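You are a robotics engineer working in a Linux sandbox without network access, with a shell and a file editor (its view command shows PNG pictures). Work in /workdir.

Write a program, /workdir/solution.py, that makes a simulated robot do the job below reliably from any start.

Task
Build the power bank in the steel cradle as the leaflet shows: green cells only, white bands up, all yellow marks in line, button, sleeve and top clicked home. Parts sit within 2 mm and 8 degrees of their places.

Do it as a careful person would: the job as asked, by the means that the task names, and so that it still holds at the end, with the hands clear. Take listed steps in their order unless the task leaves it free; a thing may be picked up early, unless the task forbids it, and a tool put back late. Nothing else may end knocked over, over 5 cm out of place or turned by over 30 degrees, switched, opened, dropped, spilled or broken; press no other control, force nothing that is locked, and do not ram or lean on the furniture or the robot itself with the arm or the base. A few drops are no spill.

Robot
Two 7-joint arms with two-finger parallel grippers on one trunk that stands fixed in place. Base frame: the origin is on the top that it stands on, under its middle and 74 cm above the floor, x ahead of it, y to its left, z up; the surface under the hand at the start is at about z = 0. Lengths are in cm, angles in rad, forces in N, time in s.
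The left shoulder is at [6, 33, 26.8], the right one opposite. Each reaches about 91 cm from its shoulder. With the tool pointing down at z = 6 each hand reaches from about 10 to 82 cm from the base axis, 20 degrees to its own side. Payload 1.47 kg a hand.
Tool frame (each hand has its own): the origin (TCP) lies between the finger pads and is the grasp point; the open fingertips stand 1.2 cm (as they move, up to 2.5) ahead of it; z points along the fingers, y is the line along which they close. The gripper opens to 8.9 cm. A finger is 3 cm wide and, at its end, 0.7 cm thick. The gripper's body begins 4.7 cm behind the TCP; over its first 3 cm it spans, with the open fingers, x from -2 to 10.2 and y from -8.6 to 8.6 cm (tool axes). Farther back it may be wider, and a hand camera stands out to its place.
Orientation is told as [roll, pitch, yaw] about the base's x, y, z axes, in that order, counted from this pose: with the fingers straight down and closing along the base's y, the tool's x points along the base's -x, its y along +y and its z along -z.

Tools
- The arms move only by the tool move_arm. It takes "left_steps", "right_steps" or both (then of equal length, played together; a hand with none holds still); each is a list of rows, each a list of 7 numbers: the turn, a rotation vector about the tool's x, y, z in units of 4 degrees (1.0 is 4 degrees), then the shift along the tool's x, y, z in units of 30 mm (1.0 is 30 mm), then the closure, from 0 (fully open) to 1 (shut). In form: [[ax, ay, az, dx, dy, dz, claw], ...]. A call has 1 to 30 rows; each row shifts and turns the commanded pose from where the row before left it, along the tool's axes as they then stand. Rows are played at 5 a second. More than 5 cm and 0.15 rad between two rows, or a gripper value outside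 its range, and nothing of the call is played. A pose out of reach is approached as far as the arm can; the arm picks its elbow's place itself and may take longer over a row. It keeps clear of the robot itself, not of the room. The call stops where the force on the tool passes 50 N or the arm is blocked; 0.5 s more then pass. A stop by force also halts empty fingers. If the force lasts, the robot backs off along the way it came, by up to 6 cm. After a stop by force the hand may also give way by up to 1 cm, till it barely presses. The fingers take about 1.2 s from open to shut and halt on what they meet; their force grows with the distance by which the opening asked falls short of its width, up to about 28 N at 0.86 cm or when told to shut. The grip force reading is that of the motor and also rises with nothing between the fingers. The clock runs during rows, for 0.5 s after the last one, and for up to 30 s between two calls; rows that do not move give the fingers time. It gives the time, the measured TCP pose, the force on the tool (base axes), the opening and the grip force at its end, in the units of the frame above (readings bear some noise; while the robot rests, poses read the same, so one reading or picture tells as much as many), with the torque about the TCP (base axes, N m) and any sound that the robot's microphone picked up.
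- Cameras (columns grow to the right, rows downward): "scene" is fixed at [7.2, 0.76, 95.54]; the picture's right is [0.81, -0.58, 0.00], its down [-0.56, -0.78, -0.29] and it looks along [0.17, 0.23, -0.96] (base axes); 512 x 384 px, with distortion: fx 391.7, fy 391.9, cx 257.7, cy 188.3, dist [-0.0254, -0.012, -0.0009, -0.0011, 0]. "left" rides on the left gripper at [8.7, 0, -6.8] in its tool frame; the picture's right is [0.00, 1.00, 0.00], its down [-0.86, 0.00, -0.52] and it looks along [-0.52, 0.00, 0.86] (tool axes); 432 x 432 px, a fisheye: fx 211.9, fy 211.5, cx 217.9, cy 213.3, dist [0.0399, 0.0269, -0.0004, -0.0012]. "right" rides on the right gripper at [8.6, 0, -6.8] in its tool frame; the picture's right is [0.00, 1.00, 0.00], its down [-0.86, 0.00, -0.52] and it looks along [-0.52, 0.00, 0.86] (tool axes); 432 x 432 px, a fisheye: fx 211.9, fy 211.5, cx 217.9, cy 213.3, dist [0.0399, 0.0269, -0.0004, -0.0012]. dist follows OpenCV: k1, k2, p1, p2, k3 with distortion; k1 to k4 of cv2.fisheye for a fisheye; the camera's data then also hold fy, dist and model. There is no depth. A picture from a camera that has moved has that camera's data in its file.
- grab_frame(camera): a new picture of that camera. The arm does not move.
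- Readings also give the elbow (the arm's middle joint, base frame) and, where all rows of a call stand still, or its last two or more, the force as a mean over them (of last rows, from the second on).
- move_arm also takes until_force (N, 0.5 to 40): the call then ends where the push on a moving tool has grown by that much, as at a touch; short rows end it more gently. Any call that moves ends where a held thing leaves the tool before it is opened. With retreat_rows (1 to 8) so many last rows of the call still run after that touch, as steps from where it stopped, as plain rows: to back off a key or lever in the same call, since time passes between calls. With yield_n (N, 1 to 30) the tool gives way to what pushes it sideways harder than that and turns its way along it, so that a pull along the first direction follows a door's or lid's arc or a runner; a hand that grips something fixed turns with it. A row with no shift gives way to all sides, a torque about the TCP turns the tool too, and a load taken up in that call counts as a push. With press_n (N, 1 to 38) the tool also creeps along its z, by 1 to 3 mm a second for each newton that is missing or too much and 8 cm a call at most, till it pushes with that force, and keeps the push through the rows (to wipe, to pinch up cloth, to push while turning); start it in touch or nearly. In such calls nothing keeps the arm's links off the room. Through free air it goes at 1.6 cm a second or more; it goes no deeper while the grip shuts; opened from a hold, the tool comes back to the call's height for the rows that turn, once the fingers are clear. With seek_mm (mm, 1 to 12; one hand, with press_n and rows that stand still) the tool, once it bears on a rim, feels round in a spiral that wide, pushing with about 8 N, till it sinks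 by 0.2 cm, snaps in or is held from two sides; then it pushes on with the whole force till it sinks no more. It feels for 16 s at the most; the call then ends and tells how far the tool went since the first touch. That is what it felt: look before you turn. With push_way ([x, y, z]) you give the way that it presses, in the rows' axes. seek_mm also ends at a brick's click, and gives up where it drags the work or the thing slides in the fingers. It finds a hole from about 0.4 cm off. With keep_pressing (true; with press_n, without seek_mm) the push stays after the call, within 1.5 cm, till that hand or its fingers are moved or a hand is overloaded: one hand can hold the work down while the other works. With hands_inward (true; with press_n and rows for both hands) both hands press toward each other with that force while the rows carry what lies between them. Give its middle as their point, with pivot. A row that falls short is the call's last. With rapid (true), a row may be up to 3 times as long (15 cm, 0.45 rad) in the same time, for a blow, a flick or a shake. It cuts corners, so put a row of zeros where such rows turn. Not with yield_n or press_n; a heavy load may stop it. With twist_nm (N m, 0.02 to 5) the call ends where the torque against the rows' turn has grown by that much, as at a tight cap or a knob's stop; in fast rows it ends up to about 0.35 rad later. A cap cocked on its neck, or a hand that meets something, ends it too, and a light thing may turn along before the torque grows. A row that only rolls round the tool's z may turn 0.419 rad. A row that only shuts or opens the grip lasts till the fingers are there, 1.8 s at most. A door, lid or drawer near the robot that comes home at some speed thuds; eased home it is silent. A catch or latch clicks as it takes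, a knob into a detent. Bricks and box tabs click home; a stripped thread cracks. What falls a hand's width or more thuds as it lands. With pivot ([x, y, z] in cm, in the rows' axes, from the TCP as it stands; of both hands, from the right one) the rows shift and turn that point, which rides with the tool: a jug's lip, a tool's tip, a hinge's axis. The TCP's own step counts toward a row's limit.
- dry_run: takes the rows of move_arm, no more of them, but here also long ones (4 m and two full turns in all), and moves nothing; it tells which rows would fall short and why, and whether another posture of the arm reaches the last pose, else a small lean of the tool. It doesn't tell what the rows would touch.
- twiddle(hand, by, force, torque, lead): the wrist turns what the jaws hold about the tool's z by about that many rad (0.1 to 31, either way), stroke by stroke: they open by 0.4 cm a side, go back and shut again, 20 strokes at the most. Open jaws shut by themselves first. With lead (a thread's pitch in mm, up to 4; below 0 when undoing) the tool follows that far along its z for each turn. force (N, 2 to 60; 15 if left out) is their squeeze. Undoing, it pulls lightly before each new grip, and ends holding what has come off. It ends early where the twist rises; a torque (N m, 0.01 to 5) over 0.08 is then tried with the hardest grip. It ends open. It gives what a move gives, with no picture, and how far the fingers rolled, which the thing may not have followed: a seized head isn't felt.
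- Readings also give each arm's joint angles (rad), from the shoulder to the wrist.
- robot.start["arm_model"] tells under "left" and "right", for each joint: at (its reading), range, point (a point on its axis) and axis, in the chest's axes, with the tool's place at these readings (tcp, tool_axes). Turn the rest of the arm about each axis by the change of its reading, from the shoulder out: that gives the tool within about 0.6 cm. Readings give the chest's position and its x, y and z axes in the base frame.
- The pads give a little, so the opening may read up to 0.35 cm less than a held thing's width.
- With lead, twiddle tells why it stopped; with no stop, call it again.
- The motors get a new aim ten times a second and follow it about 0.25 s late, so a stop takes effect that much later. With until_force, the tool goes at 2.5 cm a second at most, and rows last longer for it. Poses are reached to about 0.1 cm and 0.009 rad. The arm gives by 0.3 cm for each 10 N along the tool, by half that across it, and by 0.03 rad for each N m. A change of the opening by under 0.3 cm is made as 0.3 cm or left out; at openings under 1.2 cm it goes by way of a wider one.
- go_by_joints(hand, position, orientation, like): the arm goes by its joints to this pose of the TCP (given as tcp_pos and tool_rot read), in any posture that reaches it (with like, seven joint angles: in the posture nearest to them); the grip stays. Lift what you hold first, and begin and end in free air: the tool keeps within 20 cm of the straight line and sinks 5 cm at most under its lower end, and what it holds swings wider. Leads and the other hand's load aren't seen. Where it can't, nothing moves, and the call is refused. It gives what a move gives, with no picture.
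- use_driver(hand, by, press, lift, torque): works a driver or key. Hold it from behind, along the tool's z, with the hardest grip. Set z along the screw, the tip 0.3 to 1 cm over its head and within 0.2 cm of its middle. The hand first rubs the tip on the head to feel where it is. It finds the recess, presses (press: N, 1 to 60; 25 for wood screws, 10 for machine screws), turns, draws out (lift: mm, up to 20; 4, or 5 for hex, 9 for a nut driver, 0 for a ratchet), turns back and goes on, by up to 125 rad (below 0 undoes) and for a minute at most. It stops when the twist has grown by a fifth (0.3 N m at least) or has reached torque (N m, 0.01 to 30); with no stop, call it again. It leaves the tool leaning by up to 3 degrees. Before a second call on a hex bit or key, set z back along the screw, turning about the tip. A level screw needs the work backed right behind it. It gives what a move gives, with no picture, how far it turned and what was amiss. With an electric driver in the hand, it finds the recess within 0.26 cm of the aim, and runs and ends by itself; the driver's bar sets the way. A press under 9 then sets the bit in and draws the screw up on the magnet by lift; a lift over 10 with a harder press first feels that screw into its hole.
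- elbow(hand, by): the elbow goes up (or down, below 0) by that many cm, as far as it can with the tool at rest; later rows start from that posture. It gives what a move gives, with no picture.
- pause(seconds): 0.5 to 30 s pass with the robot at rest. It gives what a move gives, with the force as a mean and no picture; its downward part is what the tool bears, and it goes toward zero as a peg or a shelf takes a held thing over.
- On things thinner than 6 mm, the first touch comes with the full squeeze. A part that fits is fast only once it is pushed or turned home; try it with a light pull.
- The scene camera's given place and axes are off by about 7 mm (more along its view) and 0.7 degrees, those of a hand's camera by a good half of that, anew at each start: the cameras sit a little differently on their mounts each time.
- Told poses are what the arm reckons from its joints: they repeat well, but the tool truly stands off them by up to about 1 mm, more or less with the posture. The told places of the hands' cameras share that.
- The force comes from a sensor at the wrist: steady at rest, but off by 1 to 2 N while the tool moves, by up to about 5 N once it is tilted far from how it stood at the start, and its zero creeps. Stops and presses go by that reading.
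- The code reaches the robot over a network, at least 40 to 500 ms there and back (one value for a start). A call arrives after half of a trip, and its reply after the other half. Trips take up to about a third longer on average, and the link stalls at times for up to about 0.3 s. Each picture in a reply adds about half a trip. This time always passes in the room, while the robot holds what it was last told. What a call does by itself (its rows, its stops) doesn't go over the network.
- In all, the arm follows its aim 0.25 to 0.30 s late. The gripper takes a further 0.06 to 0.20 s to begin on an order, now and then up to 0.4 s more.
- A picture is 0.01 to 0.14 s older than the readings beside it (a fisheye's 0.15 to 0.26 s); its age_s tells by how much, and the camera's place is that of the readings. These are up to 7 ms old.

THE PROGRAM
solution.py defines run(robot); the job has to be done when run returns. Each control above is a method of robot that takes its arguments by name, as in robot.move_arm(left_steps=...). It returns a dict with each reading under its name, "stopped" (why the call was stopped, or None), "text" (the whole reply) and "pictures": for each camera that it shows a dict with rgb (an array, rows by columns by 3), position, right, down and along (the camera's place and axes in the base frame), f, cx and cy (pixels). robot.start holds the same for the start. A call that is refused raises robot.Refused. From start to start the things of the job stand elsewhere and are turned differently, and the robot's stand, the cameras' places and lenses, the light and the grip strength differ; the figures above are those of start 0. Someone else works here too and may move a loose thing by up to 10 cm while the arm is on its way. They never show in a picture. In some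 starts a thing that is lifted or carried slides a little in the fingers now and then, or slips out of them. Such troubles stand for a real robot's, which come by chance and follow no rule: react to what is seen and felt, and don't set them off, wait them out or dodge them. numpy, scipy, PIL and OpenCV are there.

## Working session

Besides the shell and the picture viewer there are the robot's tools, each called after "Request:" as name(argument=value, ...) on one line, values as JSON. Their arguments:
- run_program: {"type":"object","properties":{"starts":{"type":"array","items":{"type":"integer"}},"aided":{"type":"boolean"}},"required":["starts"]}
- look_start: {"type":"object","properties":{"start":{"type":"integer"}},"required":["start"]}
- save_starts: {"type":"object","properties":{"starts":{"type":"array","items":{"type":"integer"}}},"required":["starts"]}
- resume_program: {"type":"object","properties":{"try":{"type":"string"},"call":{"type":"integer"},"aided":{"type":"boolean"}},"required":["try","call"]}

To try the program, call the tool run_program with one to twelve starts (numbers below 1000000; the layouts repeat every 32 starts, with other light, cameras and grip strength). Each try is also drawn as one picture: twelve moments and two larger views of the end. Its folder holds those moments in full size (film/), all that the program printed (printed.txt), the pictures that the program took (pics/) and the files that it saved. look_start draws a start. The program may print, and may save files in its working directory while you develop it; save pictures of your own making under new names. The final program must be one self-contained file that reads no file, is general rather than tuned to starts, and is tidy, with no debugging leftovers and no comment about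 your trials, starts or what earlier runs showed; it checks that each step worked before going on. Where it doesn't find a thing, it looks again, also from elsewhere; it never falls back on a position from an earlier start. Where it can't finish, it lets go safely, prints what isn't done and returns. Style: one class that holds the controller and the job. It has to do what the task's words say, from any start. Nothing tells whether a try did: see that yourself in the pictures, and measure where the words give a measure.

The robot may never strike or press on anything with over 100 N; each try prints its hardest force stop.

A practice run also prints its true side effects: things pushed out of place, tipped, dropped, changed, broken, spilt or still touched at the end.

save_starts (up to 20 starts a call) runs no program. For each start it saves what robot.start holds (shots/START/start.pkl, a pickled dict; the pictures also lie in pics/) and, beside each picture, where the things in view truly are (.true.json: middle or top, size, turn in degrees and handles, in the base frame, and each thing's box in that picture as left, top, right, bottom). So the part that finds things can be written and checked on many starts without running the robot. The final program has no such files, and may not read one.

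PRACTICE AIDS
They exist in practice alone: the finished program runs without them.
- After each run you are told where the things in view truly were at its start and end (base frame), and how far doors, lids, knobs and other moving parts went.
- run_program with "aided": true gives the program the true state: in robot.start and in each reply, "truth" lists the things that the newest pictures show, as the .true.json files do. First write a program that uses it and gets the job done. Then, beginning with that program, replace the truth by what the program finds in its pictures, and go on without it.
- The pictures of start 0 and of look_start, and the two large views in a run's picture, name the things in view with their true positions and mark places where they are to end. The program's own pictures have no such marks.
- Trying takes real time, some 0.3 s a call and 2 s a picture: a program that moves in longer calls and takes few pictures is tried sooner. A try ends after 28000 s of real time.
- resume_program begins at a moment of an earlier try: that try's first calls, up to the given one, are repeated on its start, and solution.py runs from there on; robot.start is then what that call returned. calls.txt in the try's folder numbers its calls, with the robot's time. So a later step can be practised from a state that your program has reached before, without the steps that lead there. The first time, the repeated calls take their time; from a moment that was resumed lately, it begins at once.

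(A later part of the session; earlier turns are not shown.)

```bash
cd /workdir && sed -n 279,356p src/m4.py; cat src/m3b.py
```

```text
    def approach(self, thing, grip, gape):
        """Brings the fingers to a loose part, checking on the way down that it still is there."""
        self.set_fingers(gape)
        self.go(grip.plan)
        planned = grip.goal
        top = apply(thing.pose, thing.kind.hull)[:, 2].max()
        over = top + 1.0 + self.headroom(planned, gape) - CLEAR_HEIGHT
        upright = thing.kind.round and abs(thing.pose[2, 2]) > 0.7
        rocking = [0.08, 0.02, 0.02] if thing.perched else [0.01, 0.002, 0.002]
        spread = [0.15, 0.15, *rocking, 1e-4 if upright else 0.03]
        for height in (over, 0.0, None):
            view = self.look()
            known, frame = any(thing is t for t in self.loose), pose(self.middle(thing))
            seen = known and not thing.misses and self.refit(view, [thing], frame, spread, frame[:3, 3])
            if known and not seen:
                self.lose(thing, 4.0)
            goal = thing.pose @ grip.tool
            if (not seen or np.linalg.norm(goal[:3, 3] - planned[:3, 3]) > 0.8
                    or np.linalg.norm(turn_between(goal, planned)) > 0.25):
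                raise Setback(f"the {thing.kind.name} is not where it was")
            if height is None:
                self.line(goal)
            elif not self.feel_down(self.raised(goal, height), 0.6 if height else 0.3):
                raise Setback(f"the fingers met something beside the {thing.kind.name}")
            elif not gape:
                break
        if gape and np.linalg.norm(self.tool()[:3, 3] - goal[:3, 3]) > 0.35:
            self.arms[self.hand].shunned.append(self.joints())
            raise Setback(f"the hand fell short of the {thing.kind.name}")
        return goal

    def take(self, thing, grip):
        """Picks a loose part up and measures how it sits in the fingers."""
        gape = grip.width + 1.4
        goal = self.approach(thing, grip, gape)
        self.set_fingers(0)
        if abs(self.opening() - grip.width) > 0.3:
            self.set_fingers(gape)
            self.lose(thing)
            raise Setback(f"the fingers did not close on the {thing.kind.name} as they should")
        error = inverse(self.tool()) @ goal
        error = pose(error[:3, 3] * (1, 0, 1), turn_between(np.eye(4), error) * (0, 1, 0))
        self.loose = [t for t in self.loose if t is not thing]
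        self.landmarks.append(thing)
        self.held = Record(kind=thing.kind, in_hand=error @ inverse(grip.tool) @ grip.spin,
                           width=grip.width, stand=grip.stand, tries=0 if thing.perched else grip.tries)
        self.failed_grips.pop()
        self.gauge_held(self.look(), 0)
        if self.lift_for(thing):
            self.line(pose(self.lift_for(thing) * UP) @ self.tool(), 0.3)
        self.rise()

    # ------------------------------------------------------------------ building

    def steps_left(self):
        return [step for step in STEPS if all(step.seat is not thing.seat for thing in self.stack)]

    def seat_of(self, step):
        """Where a step's part belongs, going by the part that guides it in."""
        guide = next(thing for thing in self.stack if thing.kind is step.on)
        place = inverse(self.stack[0].pose) @ guide.pose @ inverse(guide.seat)
        yaw = (yaw_of(place) + np.pi / 4) % (np.pi / 2) - np.pi / 4
        middle = apply(place, guide.seat[:3, 3] + guide.kind.middle)
        return self.stack[0].pose @ flat_pose(*middle[:2], yaw) @ step.seat

    def tool_at(self, step, turn, foot, in_hand):
        """The tool's pose that holds the part over its seat, its foot at this height."""
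        return self.seat_of(step) @ flat_pose(0, 0, turn, foot - step.seat[2, 3]) @ inverse(in_hand)

    def stack_top(self):
        """The height of the build so far; the cap's posts stand out above its plate."""
        return max(t.pose[2, 3] + (1.6 if t.kind is CAP else t.kind.height) for t in self.stack)

    def plan_seating(self, step, held, posture):
        """The cheapest way, from a posture, of bringing a part so held down onto its seat."""
        world = self.surroundings(held.width + 0.8, ignore=self.stack)
        hover, plans = max(self.stack_top() + 1.5, CLEAR_HEIGHT + 0.5), []
        for turn in step.turns:

    # ------------------------------------------------------------------ finding a part that lies askew

    def colour_spots(self, views, kind):
        """Points above the table, best first, at which the views agree on the colour of a kind."""
        grid = self.ground(0.6) + np.arange(0.3, 13, 0.6)[:, None, None, None] * UP
        shown, votes = np.zeros((2, *grid.shape[:3]))
        for view in views:
            colour, eye = self.coloured(view, kind), self.camera(view)[:3, 3]
            for level, points in enumerate(grid):
                seen = np.linalg.norm(points - eye, axis=2) < 45
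                seen[seen] = self.in_sight(view, points[seen], self.others(), 0.1)
                vote = self.sample(colour, self.project(view, points[seen]))
                shown[level][seen] += 1
                behind = eye + (points[seen][vote > 0] - eye) * eye[2] / (eye[2] - points[0, 0, 2])
                plain = self.in_sight(view, behind, [*self.fixtures, self.stack[0]], 0.2)
                vote[vote > 0] *= np.where(plain, 1, 0.6)
                votes[level][seen] += vote
        size = np.cbrt(np.ptp(kind.hull, axis=0).prod())
        blobs = gaussian_filter((votes / np.maximum(shown, 2)) ** 3, size / 2, mode="constant")
        peaks = (blobs > 0.04) & (blobs == maximum_filter(blobs, 7))
        return list(grid[peaks][np.argsort(-blobs[peaks])])

    def could_lie(self, thing, seat):
        """Whether a thing is above the table, and either clear of all others or upright on its way
        into the build."""
        away = self.middle(thing) - apply(seat, thing.kind.middle)
        entering = np.linalg.norm(away[:2]) < 3.5 and away[2] > -0.25 and abs(thing.pose[2, 2]) > 0.7
        return apply(thing.pose, thing.kind.hull)[:, 2].min() > -0.5 and not any(
            self.overlap(thing, other) for other in self.loose + self.stack
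            if not entering or other.kind is thing.kind)

    def match_askew(self, views, kind, spot, seat):
        """The thing near a spot, turned any way, that fits several views best; None if none does."""
        others = [t for t in self.others() if t.kind is BENCH or np.linalg.norm(self.middle(t) - spot) < 20]
        colours, middle = [self.coloured(view, kind) for view in views], pose(kind.middle)
        turns = [pose(turn=self.random.normal(0, (0.22, 0.22, 0)))
                 @ flat_pose(0, 0, self.random.normal(yaw_of(seat), yaws)) @ pose(turn=(fall, 0, 0))
                 for yaws, fall in [(0.1, 0), (3, 0), (3, ON_ITS_SIDE), (3, FACE_DOWN)] * 80]
        poses = [pose(spot, T[:3, :3]) @ inverse(middle) for T in (seat, *turns)]
        for reach, count, turn, keep in ((1.5, 11, 0.15, 25), (0.6, 7, 0.1, 12), (0.3, 5, 0.05, 6),
                                         (0.15, 5, 0, 3)):
            shifts = np.array(list(itertools.product(np.linspace(-reach, reach, count), repeat=3)))
            things = [Record(kind=kind, pose=T, misses=0, perched=True) for T in poses]
            for thing in things:
                scores = [self.scan(view, colour, thing, shifts, others) for view, colour in zip(views, colours)]
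                scores = sum(np.full(len(shifts), 0.5) if s is None else s for s in scores) / len(views)
                thing.quality = scores.max() + 0.08 * (thing.pose[2, 2] > 0.8)
                thing.pose = pose(shifts[scores.argmax()]) @ thing.pose
            things.sort(key=lambda thing: -thing.quality)
            things = list(itertools.islice((t for t in things if self.could_lie(t, seat)), keep))
            poses = [thing.pose @ middle @ pose(turn=self.random.normal(0, turn, 3) * (i > 0)) @ inverse(middle)
                     for thing in things for i in range(7)]
        for thing in things:
            for view in views * 3:
                self.refit(view, [thing], pose(self.middle(thing)), [0.15] * 3 + [0.05] * 3)
            seen = [(view, self.match(view, kind, [thing.pose], 0.05, others)) for view in views]
            thing.sightings = [found.sightings[0] for _, found in seen if found]
            thing.quality = np.mean([found.support * min(1, 0.45 + found.fill) if found else 0.4
                                     for _, found in seen])
            thing.quality += 0.08 * (thing.pose[2, 2] > 0.8) - max(
                0.0, np.mean([self.spills(view, thing) for view in views]) - 0.25)
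        return max((t for t in things if len(t.sightings) > 1), key=lambda t: t.quality, default=None)
```

```bash
cd /workdir && cat src/m3.py
```

```text
    # ------------------------------------------------------------------ finding things

    def others(self, *apart):
        """All that stands on the bench or is in the hand, apart from these things."""
        things = [*self.fixtures, *self.stack, *self.loose]
        if self.held:
            self.held.pose = self.tool() @ self.held.in_hand
            things.append(self.held)
        return [thing for thing in things if all(thing is not t for t in apart)]

    def ground(self, spacing):
        """A grid over the part of the table where things may lie."""
        frame, spans = np.eye(4), ((8, 80), (-65, 65))
        if self.stack:
            frame, spans = self.stack[0].pose, ((-27.5, 32), (-38, 26))
        xs, ys = np.meshgrid(*(np.arange(*span, spacing) for span in spans))
        return apply(frame, np.stack([xs, ys, 0 * xs], -1))

    def read_colours(self, view):
        """Gives a view each pixel's brightness, redness and blueness relative to the table."""
        logs = np.log(view.rgb + 8)
        shades = np.stack([logs.mean(2), logs[..., 0] - logs[..., 1], logs[..., 2] - logs[..., 1]], 2)
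        spots = self.ground(1.5).reshape(-1, 3)
        spots = spots[np.linalg.norm(spots - view.told[:3, 3], axis=1) < 1.8 * view.told[2, 3] + 8]
        spots = spots[self.in_sight(view, spots, self.others())]
        if len(spots) > 40:
            seen = self.sample(shades, self.project(view, spots))
            low, high = np.percentile(seen[:, 2], (5, 25))
            table = np.median(seen[(seen[:, 2] >= low) & (seen[:, 2] <= high)], axis=0)
            alike = (np.abs(seen - table) < (0.6, 0.05, 0.05)).all(1)
            self.table_colour[view.hand] = np.median(seen[alike], axis=0) if alike.any() else table
        table = self.table_colour.get(view.hand, np.median(shades, (0, 1)))
        view.shades = (shades - table).astype(np.float32)

    @staticmethod
    def coloured(view, kind):
        limits = map(tuple, kind.colour.T.tolist())
        return cv2.inRange(view.shades.astype(np.float32, copy=False), *limits).astype(np.float32) / 255

    @staticmethod
    def resting(kind, turn, spot):
        """The pose, so turned, with the thing's middle over a spot and its foot at its level."""
        lowest = (kind.hull @ turn[:3, :3].T)[:, 2].min()
        return pose(np.subtract(spot, [*(turn[:3, :3] @ kind.middle)[:2], lowest]), turn[:3, :3])

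    @staticmethod
    def middle(thing):
        return apply(thing.pose, thing.kind.middle)

    def distance(self, view, thing):
        return np.linalg.norm(self.middle(thing) - self.camera(view)[:3, 3])

    def filled(self, view, thing, others):
        """How much of a thing's inside is in sight, and how much of that has its colour."""
        inner = apply(thing.pose, thing.kind.inner)
        seen = self.in_sight(view, inner, others)
        bare = seen & self.in_sight(view, inner, [Record(kind=thing.kind.cover, pose=thing.pose)])
        share = self.sample(self.coloured(view, thing.kind), self.project(view, inner[bare]))
        return seen.mean(), min(1.0, share.mean() / thing.kind.fill) if len(share) > 4 else 0.5

    def spills(self, view, thing):
        """How much of a rim just outside a thing's outline still has the thing's colour."""
        outline = self.project(view, apply(thing.pose, thing.kind.hull)).astype(np.float32)
        inside = np.zeros(view.rgb.shape[:2], np.uint8)
        cv2.fillConvexPoly(inside, np.rint(cv2.convexHull(outline)).astype(np.int32), 1)
        near, far = (cv2.dilate(inside, np.ones((k, k), np.uint8)) for k in (7, 13))
        return self.coloured(view, thing.kind)[far > near].mean() if inside.any() else 1.0

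    def scan(self, view, colour, thing, shifts, others):
        """How well a view's edges and colour suit a thing after each shift; None if it is hidden."""
        edge, across = self.shown_edges(view, [thing], others)
        inner = apply(thing.pose, thing.kind.inner[::3])
        inner = inner[self.in_sight(view, inner, others)]
        if len(edge) < 12 or len(inner) < 4:
            return None
        edge, across = edge[::1 + len(edge) // 110], across[::1 + len(edge) // 110]
        points = np.vstack([edge, inner])
        rates = self.pixel_rates(view, points, np.eye(4))[..., :shifts.shape[1]]
        pixels = self.project(view, points) + (rates @ shifts.T).transpose(2, 0, 1)
        x, y = np.clip(np.rint(pixels), 0, view.size - 1).astype(int).transpose(2, 0, 1)
        way = np.rint(np.arctan2(across[:, 1], across[:, 0]) * 8 / np.pi).astype(int) % 8
        score = view.edges[way, y[:, :len(edge)], x[:, :len(edge)]].mean(1, dtype=np.float32)
        share = colour[y[:, len(edge):], x[:, len(edge):]].mean(1)
        return score + 0.5 * np.minimum(share / thing.kind.fill, 1)

    def match(self, view, kind, poses, reach, others):
        """The thing that fits the view best, each pose being shifted over the table within reach."""
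        colour, found = self.coloured(view, kind), []
        distance = np.linalg.norm(poses[0][:3, 3] - self.camera(view)[:3, 3])
        steps = np.arange(0, reach, max(distance / 190, reach / (14 if len(poses) > 1 else 28)))
        shifts = np.array(list(itertools.product(np.r_[-steps[:0:-1], steps], repeat=2)))
        for guess in poses:
            score = self.scan(view, colour, Record(kind=kind, pose=guess), shifts, others)
            if score is not None:
                found.append((score.max(), flat_pose(*shifts[score.argmax()]) @ guess))
        best = None
        for _, guess in sorted(found, key=lambda entry: -entry[0])[:2]:
            thing = Record(kind=kind, pose=guess, sightings=[], misses=0, perched=False)
            frame = pose(self.middle(thing))
            upright = kind.round and abs(guess[2, 2]) > 0.7
            spread = [0.3, 0.3, 0.02, 0.003, 0.003, 1e-4 if upright else 0.08]
            seen = self.fit(view, [thing], frame, spread, others)
            if seen:
                x, y, *_, yaw = seen.change
                thing.pose = frame @ flat_pose(x, y, yaw) @ inverse(frame) @ guess
                thing.sightings, thing.fill = [seen], self.filled(view, thing, others)[1]
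                thing.support = seen.support / kind.clear / (0.8 if guess[2, 2] < -0.5 else 1.0)
                thing.quality = seen.quality = thing.support * min(1.0, thing.fill / 0.8)
                best = thing if best is None or thing.quality > best.quality else best
        return best

    def track(self, view, thing):
        """Adds a sighting of a known thing, or notes that it has been moved or is gone."""
        others, distance = self.others(thing), self.distance(view, thing)
        shown, fill = self.filled(view, thing, others)
        if shown < 0.3 or distance > 55:
            return
        settled = self.views_taken[view.hand] > 3 and len(thing.sightings) > 1
        plain = shown > 0.7 and distance < 35 and thing.kind is not CRADLE
        enough = np.interp(distance, (13, 20), (0.48, 0.65))  # close by, the hand's shadow dims it
        for reach in (0.25, 1.0) if settled else (2.0,):
            found = self.match(view, thing.kind, [thing.pose], reach, others)
            if found and found.support * min(1, 0.45 + found.fill) > enough:
                break
        else:
            thing.misses += plain * (1 if fill > 0.4 else 3)
            if thing.misses >= min(3, 1 + len(thing.sightings)):
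                self.lose(thing)
            return
        if settled and np.linalg.norm(self.middle(found) - self.middle(thing)) > 0.25 + 0.015 * distance:
            if not plain:
                return
            self.landmarks.append(Record(**vars(thing)))
            thing.sightings, thing.pose = [], found.pose
        thing.sightings, thing.misses = thing.sightings[-7:] + found.sightings, 0

    def lose(self, thing, radius=9.0):
        """Forgets where a thing is, and marks the table round its last place as worth a look."""
        self.loose = [t for t in self.loose if t is not thing]
        if len(thing.sightings) > 1:
            self.landmarks.append(thing)
            self.tumbled.add(thing.kind.name)
        gaps = np.linalg.norm(self.patches[:, :2] - self.middle(thing)[:2], axis=1)
        self.unseen = np.maximum(self.unseen, 0.03 + np.exp(-0.5 * (gaps / radius) ** 2))

    def likely_spots(self, view, kind, turn):
        """Places where the view has the colour of a thing so turned, and no known thing is."""
        extent = np.ptp(kind.hull @ turn[:3, :3].T, axis=0)
        ground, eye = self.ground(0.4), self.camera(view)[:3, 3]
        near = np.linalg.norm(ground - eye, axis=2) < (70 if kind is CRADLE else 30 + 3 * extent.max())
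        colour, votes = self.coloured(view, kind), np.zeros(near.shape, np.float32)
        heights = extent[2] * np.array([0.2, 0.5, 0.8] if extent[2] > 3 else [0.5])
        for height in heights:
            points = ground[near] + height * UP
            vote = self.sample(colour, self.project(view, points))
            behind = eye + (points[vote > 0] - eye) * eye[2] / (eye[2] - height)
            vote[vote > 0] *= (self.in_sight(view, points[vote > 0], self.fixtures[1:])
                               & self.in_sight(view, behind, self.others(*self.fixtures[1:]), 0.35))
            votes[near] += vote / len(heights)
        size = np.sqrt(extent[0] * extent[1]) / 0.4
        inside, around = (cv2.GaussianBlur(votes, (0, 0), k * size) for k in (0.3, 0.9))
        blobs = (inside - around) / kind.fill
        window = np.ones((2 * int(size / 2) + 3,) * 2, np.uint8)
        peaks = (blobs > 0.16) & (blobs == cv2.dilate(blobs, window))
        return ground[peaks][np.argsort(-blobs[peaks])][:kind.count + 2]

    def discover(self, view, kind):
        """New things of a kind that the view shows."""
        found, reach = [], 0.8 + 0.35 * np.ptp(kind.hull, axis=0).max()
        for turn, span in kind.rests[:None if kind.name in self.tumbled else 1]:
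            yaws = np.arange(0, span, np.pi / 24) if span else [0.0]
            for spot in self.likely_spots(view, kind, turn):
                poses = [self.resting(kind, flat_pose(0, 0, yaw) @ turn, spot) for yaw in yaws]
                thing = self.match(view, kind, poses, reach, self.others())
                if thing and self.filled(view, thing, self.others())[0] > 0.5:
                    thing.quality -= max(0.0, self.spills(view, thing) - 0.2) + 0.05 * (turn[2, 2] < 0.5)
                    found.append(thing)
        return found

    def overlap(self, a, b):
        """Whether either thing's middle part lies in the other."""
        def within(thing, other):
            points = apply(inverse(other.pose) @ thing.pose, thing.kind.inner)
            return any((points @ s.normals.T < s.limits + 0.1).all(1).any() for s in other.kind.solids)
        return within(a, b) or within(b, a)

    def evidence(self, view, thing, others):
        """How well a view bears out the signs of a thing in that pose; below 0 it belies them."""
        total = 0.0
        for mark in thing.kind.signs:
            spots, beside = apply(thing.pose, mark.spots), apply(thing.pose, mark.beside)
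            towards = self.camera(view)[:3, 3] - spots
            facing = (towards * (mark.normals @ thing.pose[:3, :3].T)).sum(1)
            width = mark.size * view.focal[0] * facing / (towards ** 2).sum(1)
            shown = self.in_sight(view, np.vstack([spots, beside]), [thing, *others])
            shown = shown.reshape(2, -1).all(0) & (width > 1.2)
            shown &= facing > 0.2 * np.linalg.norm(towards, axis=1)
            if shown.any():
                shades = [self.sample(view.shades, self.project(view, p[shown])) for p in (spots, beside)]
                contrast = np.median((shades[0] - (mark.plain or shades[1])) @ mark.mix)
                total += np.clip(contrast - 1, -1, 1) * min(1.0, (width[shown].max() - 1.2) / 2)
        return total

    def orient(self, thing):
        """Picks, among the poses with the same outline, the one that the signs bear out."""
        twins, others = thing.kind.twins, self.others(thing)
        poses = [thing.pose @ twin for twin in twins]
        scores = np.array([sum(self.evidence(seen.view, Record(kind=thing.kind, pose=T), others)
                               for seen in thing.sightings) for T in poses])
        # The top's outline shows its upper side; the sleeve's can only be kept in mind.
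        expected = {"top": thing.pose[:3, 2], "sleeve": self.sleeve_up}.get(thing.kind.name, UP)
        alike = np.array(poses)[:, :3, 2] @ expected
        scores = scores + 0.6 * alike * (np.abs(alike) > 0.5)
        best = int(np.argmax(scores - 1e-3 * np.arange(len(twins))))
        thing.pose = poses[best]
        for seen in thing.sightings:
            seen.points = apply(inverse(twins[best]), seen.points)
        rivals = [i for i, T in enumerate(poses) if i != best
                  and (thing.pose[2, 2] > 0.9 or T[:3, 2] @ thing.pose[:3, 2] < 0)]
        thing.margin = scores[best] - max(scores[rivals], default=-9)
        thing.rivals = [poses[i] for i in rivals if thing.kind.signs and scores[best] - scores[i] < 0.9]

    def place_leaflet(self, view):
        """Scores the leaflet's possible places by where the view shows paper and where table."""
        cradle = self.stack[0].pose
        spots = np.array(list(itertools.product(np.arange(-27, 30, 0.7), np.arange(12, 20, 0.4), [0])))
        seen = apply(cradle, spots)
        near = np.linalg.norm(seen - self.camera(view)[:3, 3], axis=1) < 45
        near &= self.in_sight(view, seen, self.others(*self.fixtures[1:]), 0.3)
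        if near.any():
            shades = self.sample(view.shades, self.project(view, seen[near]))
            paper = np.clip((shades[:, 2] - 0.06) / 0.04, -1, 1)
            eye = apply(inverse(cradle), self.camera(view)[:3, 3])
            for i, (y, yaw) in enumerate(LEAFLET_LINES):
                into = inverse(flat_pose(0, y, yaw) @ LEAFLET_LEAN)
                start, ends = apply(into, eye), apply(into, spots[near])
                behind = ends[:, 1] * start[1] < 0
                share = start[1] / (start[1] - ends[behind, 1])
                crossing = start[0] + share * (ends[behind, 0] - start[0])
                self.leaflet_scores[i] += (np.abs(crossing - LEAFLET_SHIFTS[:, None]) < 21) @ paper[behind]
        line, shift = np.nonzero(self.leaflet_scores >= self.leaflet_scores.max() - 8)
        nearest = cradle @ flat_pose(0, *min(LEAFLET_LINES[line].tolist()))
        self.fixtures = [Record(kind=BENCH, pose=cradle)]
        for x in {LEAFLET_SHIFTS[shift.min()], LEAFLET_SHIFTS[shift.max()]}:
            self.fixtures.append(Record(kind=LEAFLET, pose=nearest @ flat_pose(x, 0) @ LEAFLET_LEAN))

    def clearness(self, view, points, others):
        """How surely a view would show a small thing at each of these points (0..1)."""
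        gaps = np.linalg.norm(points - self.camera(view)[:3, 3], axis=1)
        return self.in_sight(view, points, others) * np.clip((40 - gaps) / 14, 0, 0.85)

    def place_cradle(self, view):
        """Takes the cradle from a view that plainly shows it and its mark, and maps the table by it."""
        found = [thing for thing in self.discover(view, CRADLE) if thing.quality > 0.7]
        for thing in found:
            self.orient(thing)
        found = [thing for thing in found if thing.margin > 0.5]
        if found:
            cradle = max(found, key=lambda thing: thing.quality)
            cradle.seat, self.stack = np.eye(4), [cradle]
            patches = self.ground(3.0).reshape(-1, 3)
            x, y, _ = apply(inverse(cradle.pose), patches).T
            taken = (np.maximum(abs(x), abs(y)) <= 5) | (abs(x - 18) <= 2.5) & (abs(y + 3.5) <= 11)
            self.patches = patches[((y < 15) | (x > 22)) & ~taken]
            self.unseen = np.exp(-0.5 * (np.linalg.norm(self.patches - cradle.pose[:3, 3], axis=1) / 20) ** 2)

    def study(self, view):
        """Brings all that is known of the bench up to date with a new view."""
        self.views_taken[view.hand] += 1
        self.read_colours(view)
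        if self.stack:
            self.track(view, self.stack[0])
        else:
            self.place_cradle(view)
        if not self.stack:
            return
        self.place_leaflet(view)
        for thing in list(self.loose):
            self.track(view, thing)
        wanted = [k for k in PARTS if sum(t.kind is k for t in self.others(*self.loose)) < k.count]
        found = [t for t in self.loose if len(t.sightings) < 2 and t.sightings[-1].view is not view]
        self.loose = [thing for thing in self.loose if all(thing is not t for t in found)]
        found += [thing for k in wanted for thing in self.discover(view, k)]
        for thing in sorted(found, key=lambda thing: -thing.quality):
            if thing.quality > 0.7 and not any(self.overlap(thing, t) for t in self.others()):
                self.loose.append(thing)
        self.adjust([self.stack[0], *self.loose, *self.landmarks])
        for thing in self.loose:
            if thing.sightings[-1].view is view:
                self.orient(thing)
        self.unseen *= 1 - self.clearness(view, self.patches, self.others())
```

```bash
cd /workdir && cat src/m5.py; cat src/m0c.py
```

```text
    # ------------------------------------------------------------------ moving a part elsewhere

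    def free_spots(self, thing):
        """Places on the table that are seen to be free and are easy to reach, best first."""
        room = self.box_gaps(self.patches + UP, self.surroundings(0, ignore=[thing]))
        reaches = [np.linalg.norm(self.patches - arm.foot, axis=1) for arm in self.arms.values()]
        own = np.linalg.norm(self.patches - self.arms[self.hand].foot, axis=1)
        x, y, _ = apply(inverse(self.stack[0].pose), self.patches).T
        worth = (np.minimum(room, 8) - 0.4 * np.maximum(32 - np.min(reaches, axis=0), 0)
                 - 0.3 * np.maximum(own - 62, 0) - 0.3 * np.maximum(-14 - x, 0) - 0.3 * np.maximum(y - 6, 0)
                 - 0.08 * np.linalg.norm(self.patches - self.middle(thing), axis=1) - 5 * self.unseen)
        worth[(room < 4) | (y < -28) | (y > 12) | (x > 15)] = -np.inf
        spots = []
        while len(spots) < 12 and np.isfinite(worth.max()):
            spots.append(self.patches[worth.argmax()])
            worth[np.linalg.norm(self.patches - spots[-1], axis=1) < 5] = -np.inf
        return spots

    def drop_height(self, tool, width):
        """How far above the table a part is to be let go for the gripper's body to stay clear."""
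        body = self.hand_spheres(width + 1.4)[0]
        return max(0.0, 0.7 - (apply(tool, body[:, :3])[:, 2] - body[:, 3]).min())

    def putting_plans(self, thing, held, posture):
        """Ways down to free spots for a part so held, best first; held.stand is how it is to stand."""
        world = self.surroundings(held.width + 1.4, ignore=[thing])
        for spot in self.free_spots(thing):
            plans = []
            for yaw in np.arange(12) * np.pi / 6:
                part = self.resting(held.kind, flat_pose(0, 0, yaw) @ held.stand, spot)
                tool = part @ inverse(held.in_hand)
                tool = pose(self.drop_height(tool, held.width) * UP) @ tool
                height = max(self.headroom(tool, held.width, self.load_of(held)),
                             self.headroom(tool, held.width + 1.4))
                plan = self.plan_way(self.way_down(tool, height), world, posture)
                if plan and plan.room > 0.5:
                    plan.tool = tool
                    plans.append(plan)
            yield from sorted(plans, key=lambda plan: plan.cost)[:2 if held.stand[2, 2] > 0.3 else 8]

    def prospect(self, thing, step):
        """The room, up to 1 cm, for the grip that a part would need next; -1 if there is none."""
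        if thing.pose[2, 2] > 0.95:
            grips = self.with_either_hand(self.building_grip, thing, step)
        elif thing.pose[2, 2] > 0.3:  # let go, it tips over onto its foot
            return 1
        else:
            grips = filter(None, (self.plan_grip(thing, option.tool, option.width)
                                  for option in self.leaning_grips(thing)[:12] if option.turn))
        return max((min(grip.room, 1) for grip in grips), default=-1)

    def put_down(self, step):
        """Sets the held part down on a free spot from which it can be built in, if there is one."""
        held, plans = self.held, []
        for plan in self.putting_plans(held, held, self.joints()):
            self.held = None
            plans.append((self.prospect(Record(kind=held.kind, pose=plan.tool @ held.in_hand), step), plan))
            self.held = held
            if plans[-1][0] == 1:
                break
        if not plans:
            lean = (held.stand @ inverse(held.in_hand))[2, 0]
            ease = held.in_hand[1, :3] * -0.08 * np.sign(lean)
            held.stand = held.stand @ pose(turn=ease)
            raise Setback(f"there is no free spot for the {held.kind.name}")
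        plan = max(plans, key=lambda entry: entry[0])[1]
        self.go(plan)
        self.feel_down(pose(1.2 * UP) @ plan.tool, 0.8)
        self.feel_down(pose(-0.5 * UP) @ plan.tool, 0.15)
        held.pose, held.sightings, self.held = self.tool() @ held.in_hand, [], None
        self.sleeve_up = held.pose[:3, 2] if held.kind is SLEEVE else UP
        self.set_fingers(held.width + 1.4)
        self.call("pause", seconds=1.0)
        self.rise()
        self.tumbled.add(held.kind.name)
        self.lose(held, 4.0)
        self.look()

    def level_closings(self, thing):
        """Level directions along which the fingers could close on a part.

        Each comes with the part's width there, the point to aim at and how low the tips may go.
        """
        kind, (x, y, z) = thing.kind, thing.pose[:3, :3].T
        aim = apply(thing.pose, np.add(kind.hold, 0.5 * UP) if z[2] > 0.95 else kind.middle)
        if kind.round and abs(z[2]) > 0.7:
            ways = [(spin(z, angle) @ x, kind.width, aim, 0) for angle in np.arange(12) * np.pi / 12]
        elif kind.round:
            ways = [(np.cross(z, UP) / np.linalg.norm(z[:2]), kind.width, aim, 0), (z, kind.height, aim, 0)]
        elif kind is BOARD and z[2] > 0.95:  # across the sockets, a finger has to stay above the switch
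            ways = [(x, kind.width, aim, 0), (y, 1.5, aim + 0.4 * UP, 0.95)]
        elif kind is BOARD:
            ways = [(x, 3.8, aim, 0), (y, 3.8, aim, 0)]
        else:
            ways = [(x, kind.width, aim, 0), (y, kind.width, aim, 0), (z, kind.height, aim, 0)]
        slope = 0.5 if aim[2] > 4 else 0.3
        return [(side * way, *rest) for way, *rest in ways for side in (1, -1) if abs(way[2]) < slope]

    @staticmethod
    def righting_turns(thing, closing):
        """Turns about a closing direction after which a part, let go, ends up nearer to upright."""
        kind, up = thing.kind, thing.pose[:3, 2]
        if up[2] > 0.95 or abs(closing @ up) > 0.5:
            return {0.0}
        needed = np.arctan2(np.cross(up, UP) @ closing, up[2])
        slender = kind.height / kind.width
        most = (2.09, 1.92) if slender < 0.6 else (np.pi / 2, 1.1) if slender < 1.4 else (np.pi / 2,)
        ways = (1, -1) if up[2] < -0.95 else (np.sign(needed),)
        return {0.0, *(way * min(abs(needed), turn) for turn in most for way in ways)}

    def leaning_grips(self, thing):
        """Grips that lean this way or that, each with a turn toward upright, best first."""
        grips, feet = [], [arm.foot[:2] for arm in self.arms.values()]
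        for closing, width, aim, floor in self.level_closings(thing):
            down = np.cross(closing, np.cross(closing, UP)) / np.linalg.norm(closing[:2])
            straight = pose(aim, np.column_stack([np.cross(closing, down), closing, down]))
            shifts = (0, 1.4, -1.4) if abs(thing.pose[2, 2]) > 0.95 and width > 3.5 else (0,)
            pads = list(itertools.product((-1.5, 1.5), (-1 - width / 2, 1 + width / 2), [0.4]))
            for turn, lean, shift in itertools.product(self.righting_turns(thing, closing), LEANS, shifts):
                stand, found = pose(turn=closing * turn) @ pose(turn=thing.pose[:3, :3]), []
                handy = (4 * abs(turn) - 0.4 * abs(shift) - floor
                         - max(0, -lean, -lean - turn) - 0.5 * max(0, lean, lean + turn))
                for beside in (0, 0.5, -0.5, 0.9, -0.9, 1.2, -1.2) if -0.9 < lean + turn < 1.33 else ():
                    tool = straight @ pose((shift, 0, 0), (0, lean, 0)) @ pose((beside, 0, 0))
                    put = self.resting(thing.kind, stand, (0, 0, 0)) @ inverse(thing.pose) @ tool
                    depth = min(0.8, *((T[2, 3] - 1.5 * abs(T[2, 0]) - 0.12 - floor) / -T[2, 2]
                                       for T in (tool, put)))
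                    apart = np.linalg.norm(apply(tool, pads)[:, None, :2] - feet, axis=2).min()
                    if depth > 0.1:
                        found.append((handy - 0.6 * beside ** 2 - 1.5 * max(0, 9.5 - apart), depth, tool))
                if found:
                    worth, deepest, tool = max(found, key=lambda way: way[0] + 3 * min(way[1], 0.5))
                    for depth in {deepest, min(deepest, 0.2)}:
                        grip = inverse(thing.pose) @ tool @ pose((0, 0, depth - tip_ahead(width)))
                        grips.append(Record(worth=worth + 3 * min(depth, 0.5), tool=grip,
                                            width=width, stand=stand, turn=turn))
        return sorted(grips, key=lambda grip: -grip.worth)

    def turning_grip(self, thing):
        """The best grip by which this hand can move a part to a free spot, nearer to upright."""
        grips, can_put = [], {}
        for option in self.leaning_grips(thing):
            if sum(grip.worth > option.worth - 0.2 for grip in grips) > 3:
                break
            put = self.resting(thing.kind, option.stand, (0, 0, 0)) @ option.tool
            way = round(put[2, 0], 1), round(put[2, 3] * 2)
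            drop = self.drop_height(put, option.width)
            clear = drop <= (1.4 if abs(option.turn) > 1.8 else 0) and can_put.get(way, True)
            grip = clear and self.plan_grip(thing, option.tool, option.width)
            if not grip:
                continue
            grip.kind, grip.in_hand, grip.stand = thing.kind, inverse(option.tool), option.stand
            grip.worth = option.worth - drop - grip.cost / 4 - 1.5 * max(0, 1 - grip.room)
            if way not in can_put:
                can_put[way] = any(self.putting_plans(thing, grip, grip.plan.posture))
            if can_put[way]:
                grips.append(grip)
        return max(grips, key=lambda grip: grip.worth, default=None)

    def pulling_grip(self, thing):
        """The best way for the shut fingertips to draw a low part out of a tight spot."""
        points = apply(thing.pose, thing.kind.hull)
        top, middle = points[:, 2].max(), self.middle(thing)
        if top > 2:
            return None
        ways = spin(UP, np.arange(16) * np.pi / 8)[:, :, 0]
        paths = middle + ways[:, None] * np.linspace(0, 5, 6)[:, None]
        gaps = self.box_gaps(paths, self.surroundings(0, ignore=[thing]))
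        for arm in self.arms.values():
            gaps = np.minimum(gaps, np.linalg.norm(paths - arm.foot, axis=2) - 7)
        radius = np.linalg.norm(points - middle, axis=1).max()
        free = (gaps[:, 1:].min(1) > np.minimum(radius + 0.3, gaps[:, 0])) & (gaps[:, -1] > gaps[:, 0] + 1)
        free &= apply(inverse(self.stack[0].pose), paths[:, -1])[:, 1] > -32  # short of the table's edge
        face, grips = points[points[:, 2] > top - 0.05], []
        slants = [((0, lean, 0), (1.4 * np.sign(lean), 0)) for lean in np.radians((-35, -15, 15, 35, 55))]
        slants += [((lean, 0, 0), (0, -0.6 * np.sign(lean))) for lean in np.radians((-45, -30, 30, 45))]
        for i in sorted(np.flatnonzero(free), key=lambda i: -gaps[i, -1]):
            spot = face.mean(0) + ways[i] * max(0, 0.3 * np.ptp(face @ ways[i]) - 0.4)
            for yaw, (turn, edge) in itertools.product(np.arange(12) * np.pi / 6, slants):
                tool = pose(spot) @ flat_pose(0, 0, yaw) @ pose(turn=TOOL_DOWN) @ pose(turn=turn)
                tool = inverse(thing.pose) @ tool @ pose((*edge, -tip_ahead(0)))
                grip = self.plan_grip(thing, tool, 0, 5 * ways[i])
                if grip:
                    grip.worth = -1.5 + 0.2 * gaps[i, -1] - grip.cost / 4 - 1.5 * max(0, 1 - grip.room)
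                    grips.append(grip)
            if sum(grip.room > 0.5 for grip in grips) > 5:
                break
        return max(grips, key=lambda grip: grip.worth, default=None)

    def pull(self, thing, grip):
        """Draws a part over the table, pressing lightly on its top, and looks where it has gone."""
        goal = self.approach(thing, grip, 0)
        self.feel_down(pose(-0.8 * UP) @ goal, 0.15)
        rows = self.still(4) + self.rows(pose(grip.pull) @ self.tool(), 0.4)
        self.play(rows, press_n=8, push_way=(-self.tool()[2, :3]).tolist())
        self.rise()
        self.lose(thing, 6.0)
        self.set_fingers(7.0)
        self.look()
def sign(spots, beside, normals, size, colour, contrast, plain=None):
    """Patches that stand out from what lies beside them, or else from a plain shade, and so tell
    which way round a thing is."""
    return Record(spots=np.array(spots, float), beside=np.array(beside or spots, float), size=size,
                  normals=np.array(normals, float), mix=np.array(colour) / contrast, plain=plain)


def yellow_mark(y, z, size, contrast, normal=UP):
    return sign([(-0.2, y, z), (0.2, y, z)], [(-1.2, y, z), (1.2, y, z)], [normal] * 2, size,
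                (0, 1, -1), contrast)


def white_band(radius, z, plain_z):
    ring = Rotation.from_rotvec(np.outer(np.arange(12) * np.pi / 6, UP)).apply((1, 0, 0))
    return sign(radius * ring + z * UP, list(radius * ring + plain_z * UP), ring, 0.45, (0, 1, 1), 0.2)


def hollows(spots, beside, normal, size, contrast, plain=None):
    return sign(spots, beside, [normal] * len(spots), size, (-1, 0, 0), contrast, plain)


def kind(name, solids, lines=(), marks=(), signs=(), cover=(), colour=None, fill=0.9, clear=0.8,
         height=None, sides=1, same_sides=False, tube=False, falls=None, count=1, width=0, hold=None):
    """What a thing looks like and how it is held.

    fill, clear: the shares of its inside that have its colour, and of its edges that show.
    cover: solids of another colour. sides: how often its outline repeats in a turn (0: round).
    falls: the angle by which it may have tipped after a drop. hold: where the fingertips go.
    """
    body = solids[0]
    height = height or max(solid.high for solid in solids)
    middle = pose((0, 0, height / 2))
    twins = [flat_pose(0, 0, k * np.pi / 2) for k in range(1 if same_sides else 4)]
    if hold and not cover:
        twins += [middle @ pose(turn=(np.pi, 0, 0)) @ inverse(middle) @ twin for twin in twins]
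    rests = [(np.eye(4), 2 * np.pi / sides if sides else 0)]
    if falls:
        rests.append((pose(turn=(falls, 0, 0)), 2 * np.pi if len(solids) > 1 else np.pi))
    inner = body.middle + body.half * list(itertools.product((-0.6, -0.2, 0.2, 0.6), repeat=3))
    if tube:
        inner[:, :2] *= 0.93 * body.half[0] / np.abs(inner[:, :2]).max(1, keepdims=True)
    hull = np.vstack([np.insert(s.ring, 2, z, axis=1) for s in solids for z in (s.low, s.high)])
    return Record(name=name, solids=solids, shapes=[*solids, *lines, *marks], signs=signs,
                  cover=Record(solids=cover), colour=np.array(colour), fill=fill, clear=clear,
                  height=height, middle=middle[:3, 3], hull=hull, inner=inner, round=not sides,
                  twins=twins, rests=rests, count=count, width=width, hold=hold)


# Colours are ranges of brightness, redness and blueness, as logarithms relative to the table.
ANY, GREY_RED, GREY_BLUE = (-9, 9), (-0.16, 0.08), (0.06, 0.45)
ON_ITS_SIDE, FACE_DOWN = np.pi / 2, np.pi
CRADLE = kind("cradle", [prism(0, 0, 0, 1.6, 4.76, corner=0.75), prism(0, 0, 1.6, 2.45, 3.16)],
              lines=[flat(0, 0, 2.45, 2.7)], marks=[flat(0, -4, 1.6, 0.7, 0.3)],
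              signs=[yellow_mark(-4, 1.6, 0.6, 0.25)],
              colour=[(-1.3, 0.5), GREY_RED, GREY_BLUE], clear=0.65, sides=4)
WELLS = list(itertools.product((1.05, -1.05), repeat=2))
SHELL = kind("shell", [prism(0, 0, 0, 2.55, 2.47, corner=0.38), prism(0, 0, 2.55, 3.55, 2.27)],
             lines=[flat(0, 0, 3.55, 2.08)], marks=[prism(0, -2.5, 1.1, 2.35, 0.5, 0.02)],
             signs=[yellow_mark(-2.5, 1.6, 1.0, 0.2, (0, -1, 0)),
                    hollows([(x, y, 3.55) for x, y in WELLS], None, UP, 1.5, 0.4, plain=(-1.5, 0, 0))],
             colour=[(-9, -1.2), (-0.27, 9), (-0.05, 9)], clear=0.62, height=3.6, sides=4,
             falls=ON_ITS_SIDE, width=5.0, hold=(0, 0, 1.6))
CELL = kind("cell", [disc(0, 0, 0, 6.4, 0.88)],
            lines=[flat(0, 0, 6.4, 0.52, corner=0.52)], marks=[disc(0, 0, 5.43, 5.89, 0.89)],
            signs=[white_band(0.89, 5.66, 4.6)],
            colour=[ANY, (-9, -0.2), (-9, -0.1)], height=6.5, sides=0, same_sides=True,
            falls=ON_ITS_SIDE, count=4, width=1.8, hold=(0, 0, 5.2))
CAP = kind("cap", [prism(0, 0, 0, 0.9, 2.23, corner=0.2)],
           lines=[flat(0.7, 0, 0.9, 0.3, 1.3), flat(-0.7, 0, 0.9, 0.3, 1.3)],
           marks=[flat(0, -2.08, 0.9, 0.5, 0.15)], signs=[yellow_mark(-2.05, 0.9, 0.35, 0.08)],
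           colour=[(-0.45, 9), GREY_RED, (0.05, 0.45)], fill=0.8, sides=2,
           falls=FACE_DOWN, width=4.45, hold=(0, 0, 0.15))
SOCKETS = prism(-0.4, 0.85, 0.2, 1.5, 1.28, 0.76, 0.2)
BOARD = kind("board", [prism(0, 0, 0, 0.14, 1.9, corner=0.3), SOCKETS], cover=[SOCKETS],
             lines=[flat(1.4, 1.4, 0.14, 0.2, corner=0.2), flat(-1.4, -1.4, 0.14, 0.2, corner=0.2)],
             marks=[flat(0, -1.74, 0.14, 0.5, 0.18)], signs=[yellow_mark(-1.72, 0.14, 0.36, 0.2)],
             colour=[ANY, (-9, -0.09), (0.27, 9)], fill=0.55,
             falls=FACE_DOWN, width=2.6, hold=(-0.4, 0.85, 0.6))
BUTTON = kind("button", [disc(0, 0, 0, 1.02, 0.59)],
              signs=[hollows([(0, 0, 0)] * 2, [(0.44, 0, 0), (0, 0.44, 0)], -UP, 0.5, 0.25)],
              colour=[ANY, (0.25, 9), (-9, -0.1)], height=1.1, sides=0, same_sides=True,
              falls=ON_ITS_SIDE, width=1.2, hold=(0, 0, 0.2))
SLEEVE = kind("sleeve", [prism(0, 0, 0, 5.32, 2.5, corner=0.44)], tube=True,
              lines=[flat(0, 0, 5.32, 2.33, corner=0.28)],
              colour=[ANY, (-9, -0.35), (-0.1, 0.35)], fill=0.7, clear=0.75, height=5.4, sides=4,
              same_sides=True, falls=ON_ITS_SIDE, width=5.0, hold=(0, 0, 3.4))
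TOP = kind("top", [prism(0, 0, 0.45, 1.08, 2.5, corner=0.44), prism(0, 0, 0, 0.45, 2.29, corner=0.2)],
           lines=[flat(-0.4, 0.86, 1.08, 1.45, 0.89), flat(0, -0.78, 1.08, 0.75, corner=0.75)],
           marks=[flat(0, -2.1, 1.08, 0.62, 0.2)], signs=[yellow_mark(-2.1, 1.08, 0.4, 0.2)],
           colour=[(-1.7, -0.4), GREY_RED, GREY_BLUE], fill=0.5, height=1.1,
           falls=FACE_DOWN, width=5.0, hold=(0, 0, 0.3))
PARTS = [SHELL, CELL, CAP, BOARD, BUTTON, SLEEVE, TOP]

# The fixed bench in the cradle's frame: two walls, the cell stand, its rusty cell, two instruments.
BENCH = kind("bench", [prism(-33.3, 0, 0, 150, 5, 150), prism(0, 42, 0, 150, 150, 5),
                       prism(18, -3.5, 0, 2.2, 2, 10.8), prism(18, 0.8, 0, 7.1, 0.9, 0.9),
                       prism(54, 13.5, 0, 9.4, 19.5, 5.5), prism(54, 29.4, 0, 28, 21, 7.8)])
LEAFLET = kind("leaflet", [prism(0, 0.15, 0, 29.5, 21, 0.15), prism(0, 0, 9, 30, 21, 1.2)])
LEAFLET_LEAN = pose(turn=(-0.44, 0, 0))
LEAFLET_LINES = np.array(list(itertools.product(np.arange(13, 18.1, 0.25), np.radians(range(-4, 5)))))
LEAFLET_SHIFTS = np.arange(-7, 7.1, 0.5)


def step(part, on, seat, rim, let_go=None, turns=(0,), click=False, fingertips=None):
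    """A step of the leaflet. Heights are those of the part's foot: where it would meet a rim and
    where it is let go. fingertips: their opening, if the part is pushed home after letting go."""
    return Record(kind=part, on=on, seat=pose(seat), rim=rim, let_go=let_go or seat[2],
                  turns=np.radians(turns), click=click, fingertips=fingertips)


STEPS = [
    step(SHELL, CRADLE, (0, 0, 1.6), 2.45),
    *(step(CELL, SHELL, (x, y, 1.9), 5.2, 3.6, range(0, 360, 45)) for x, y in WELLS),
    step(CAP, SHELL, (0, 0, 7.7), 8.4),
    step(BOARD, CAP, (0, 0, 8.65), 9.3),
    step(BUTTON, BOARD, (0, -0.78, 9.2), 9.7, 9.35, (90,), click=True),
    step(SLEEVE, CAP, (0, 0, 4.2), 8.7, 4.35, (0, 90, 180, 270), click=True, fingertips=4.2),
    step(TOP, SLEEVE, (0, 0, 9.1), 9.9, 9.55, click=True, fingertips=3.7)]
```

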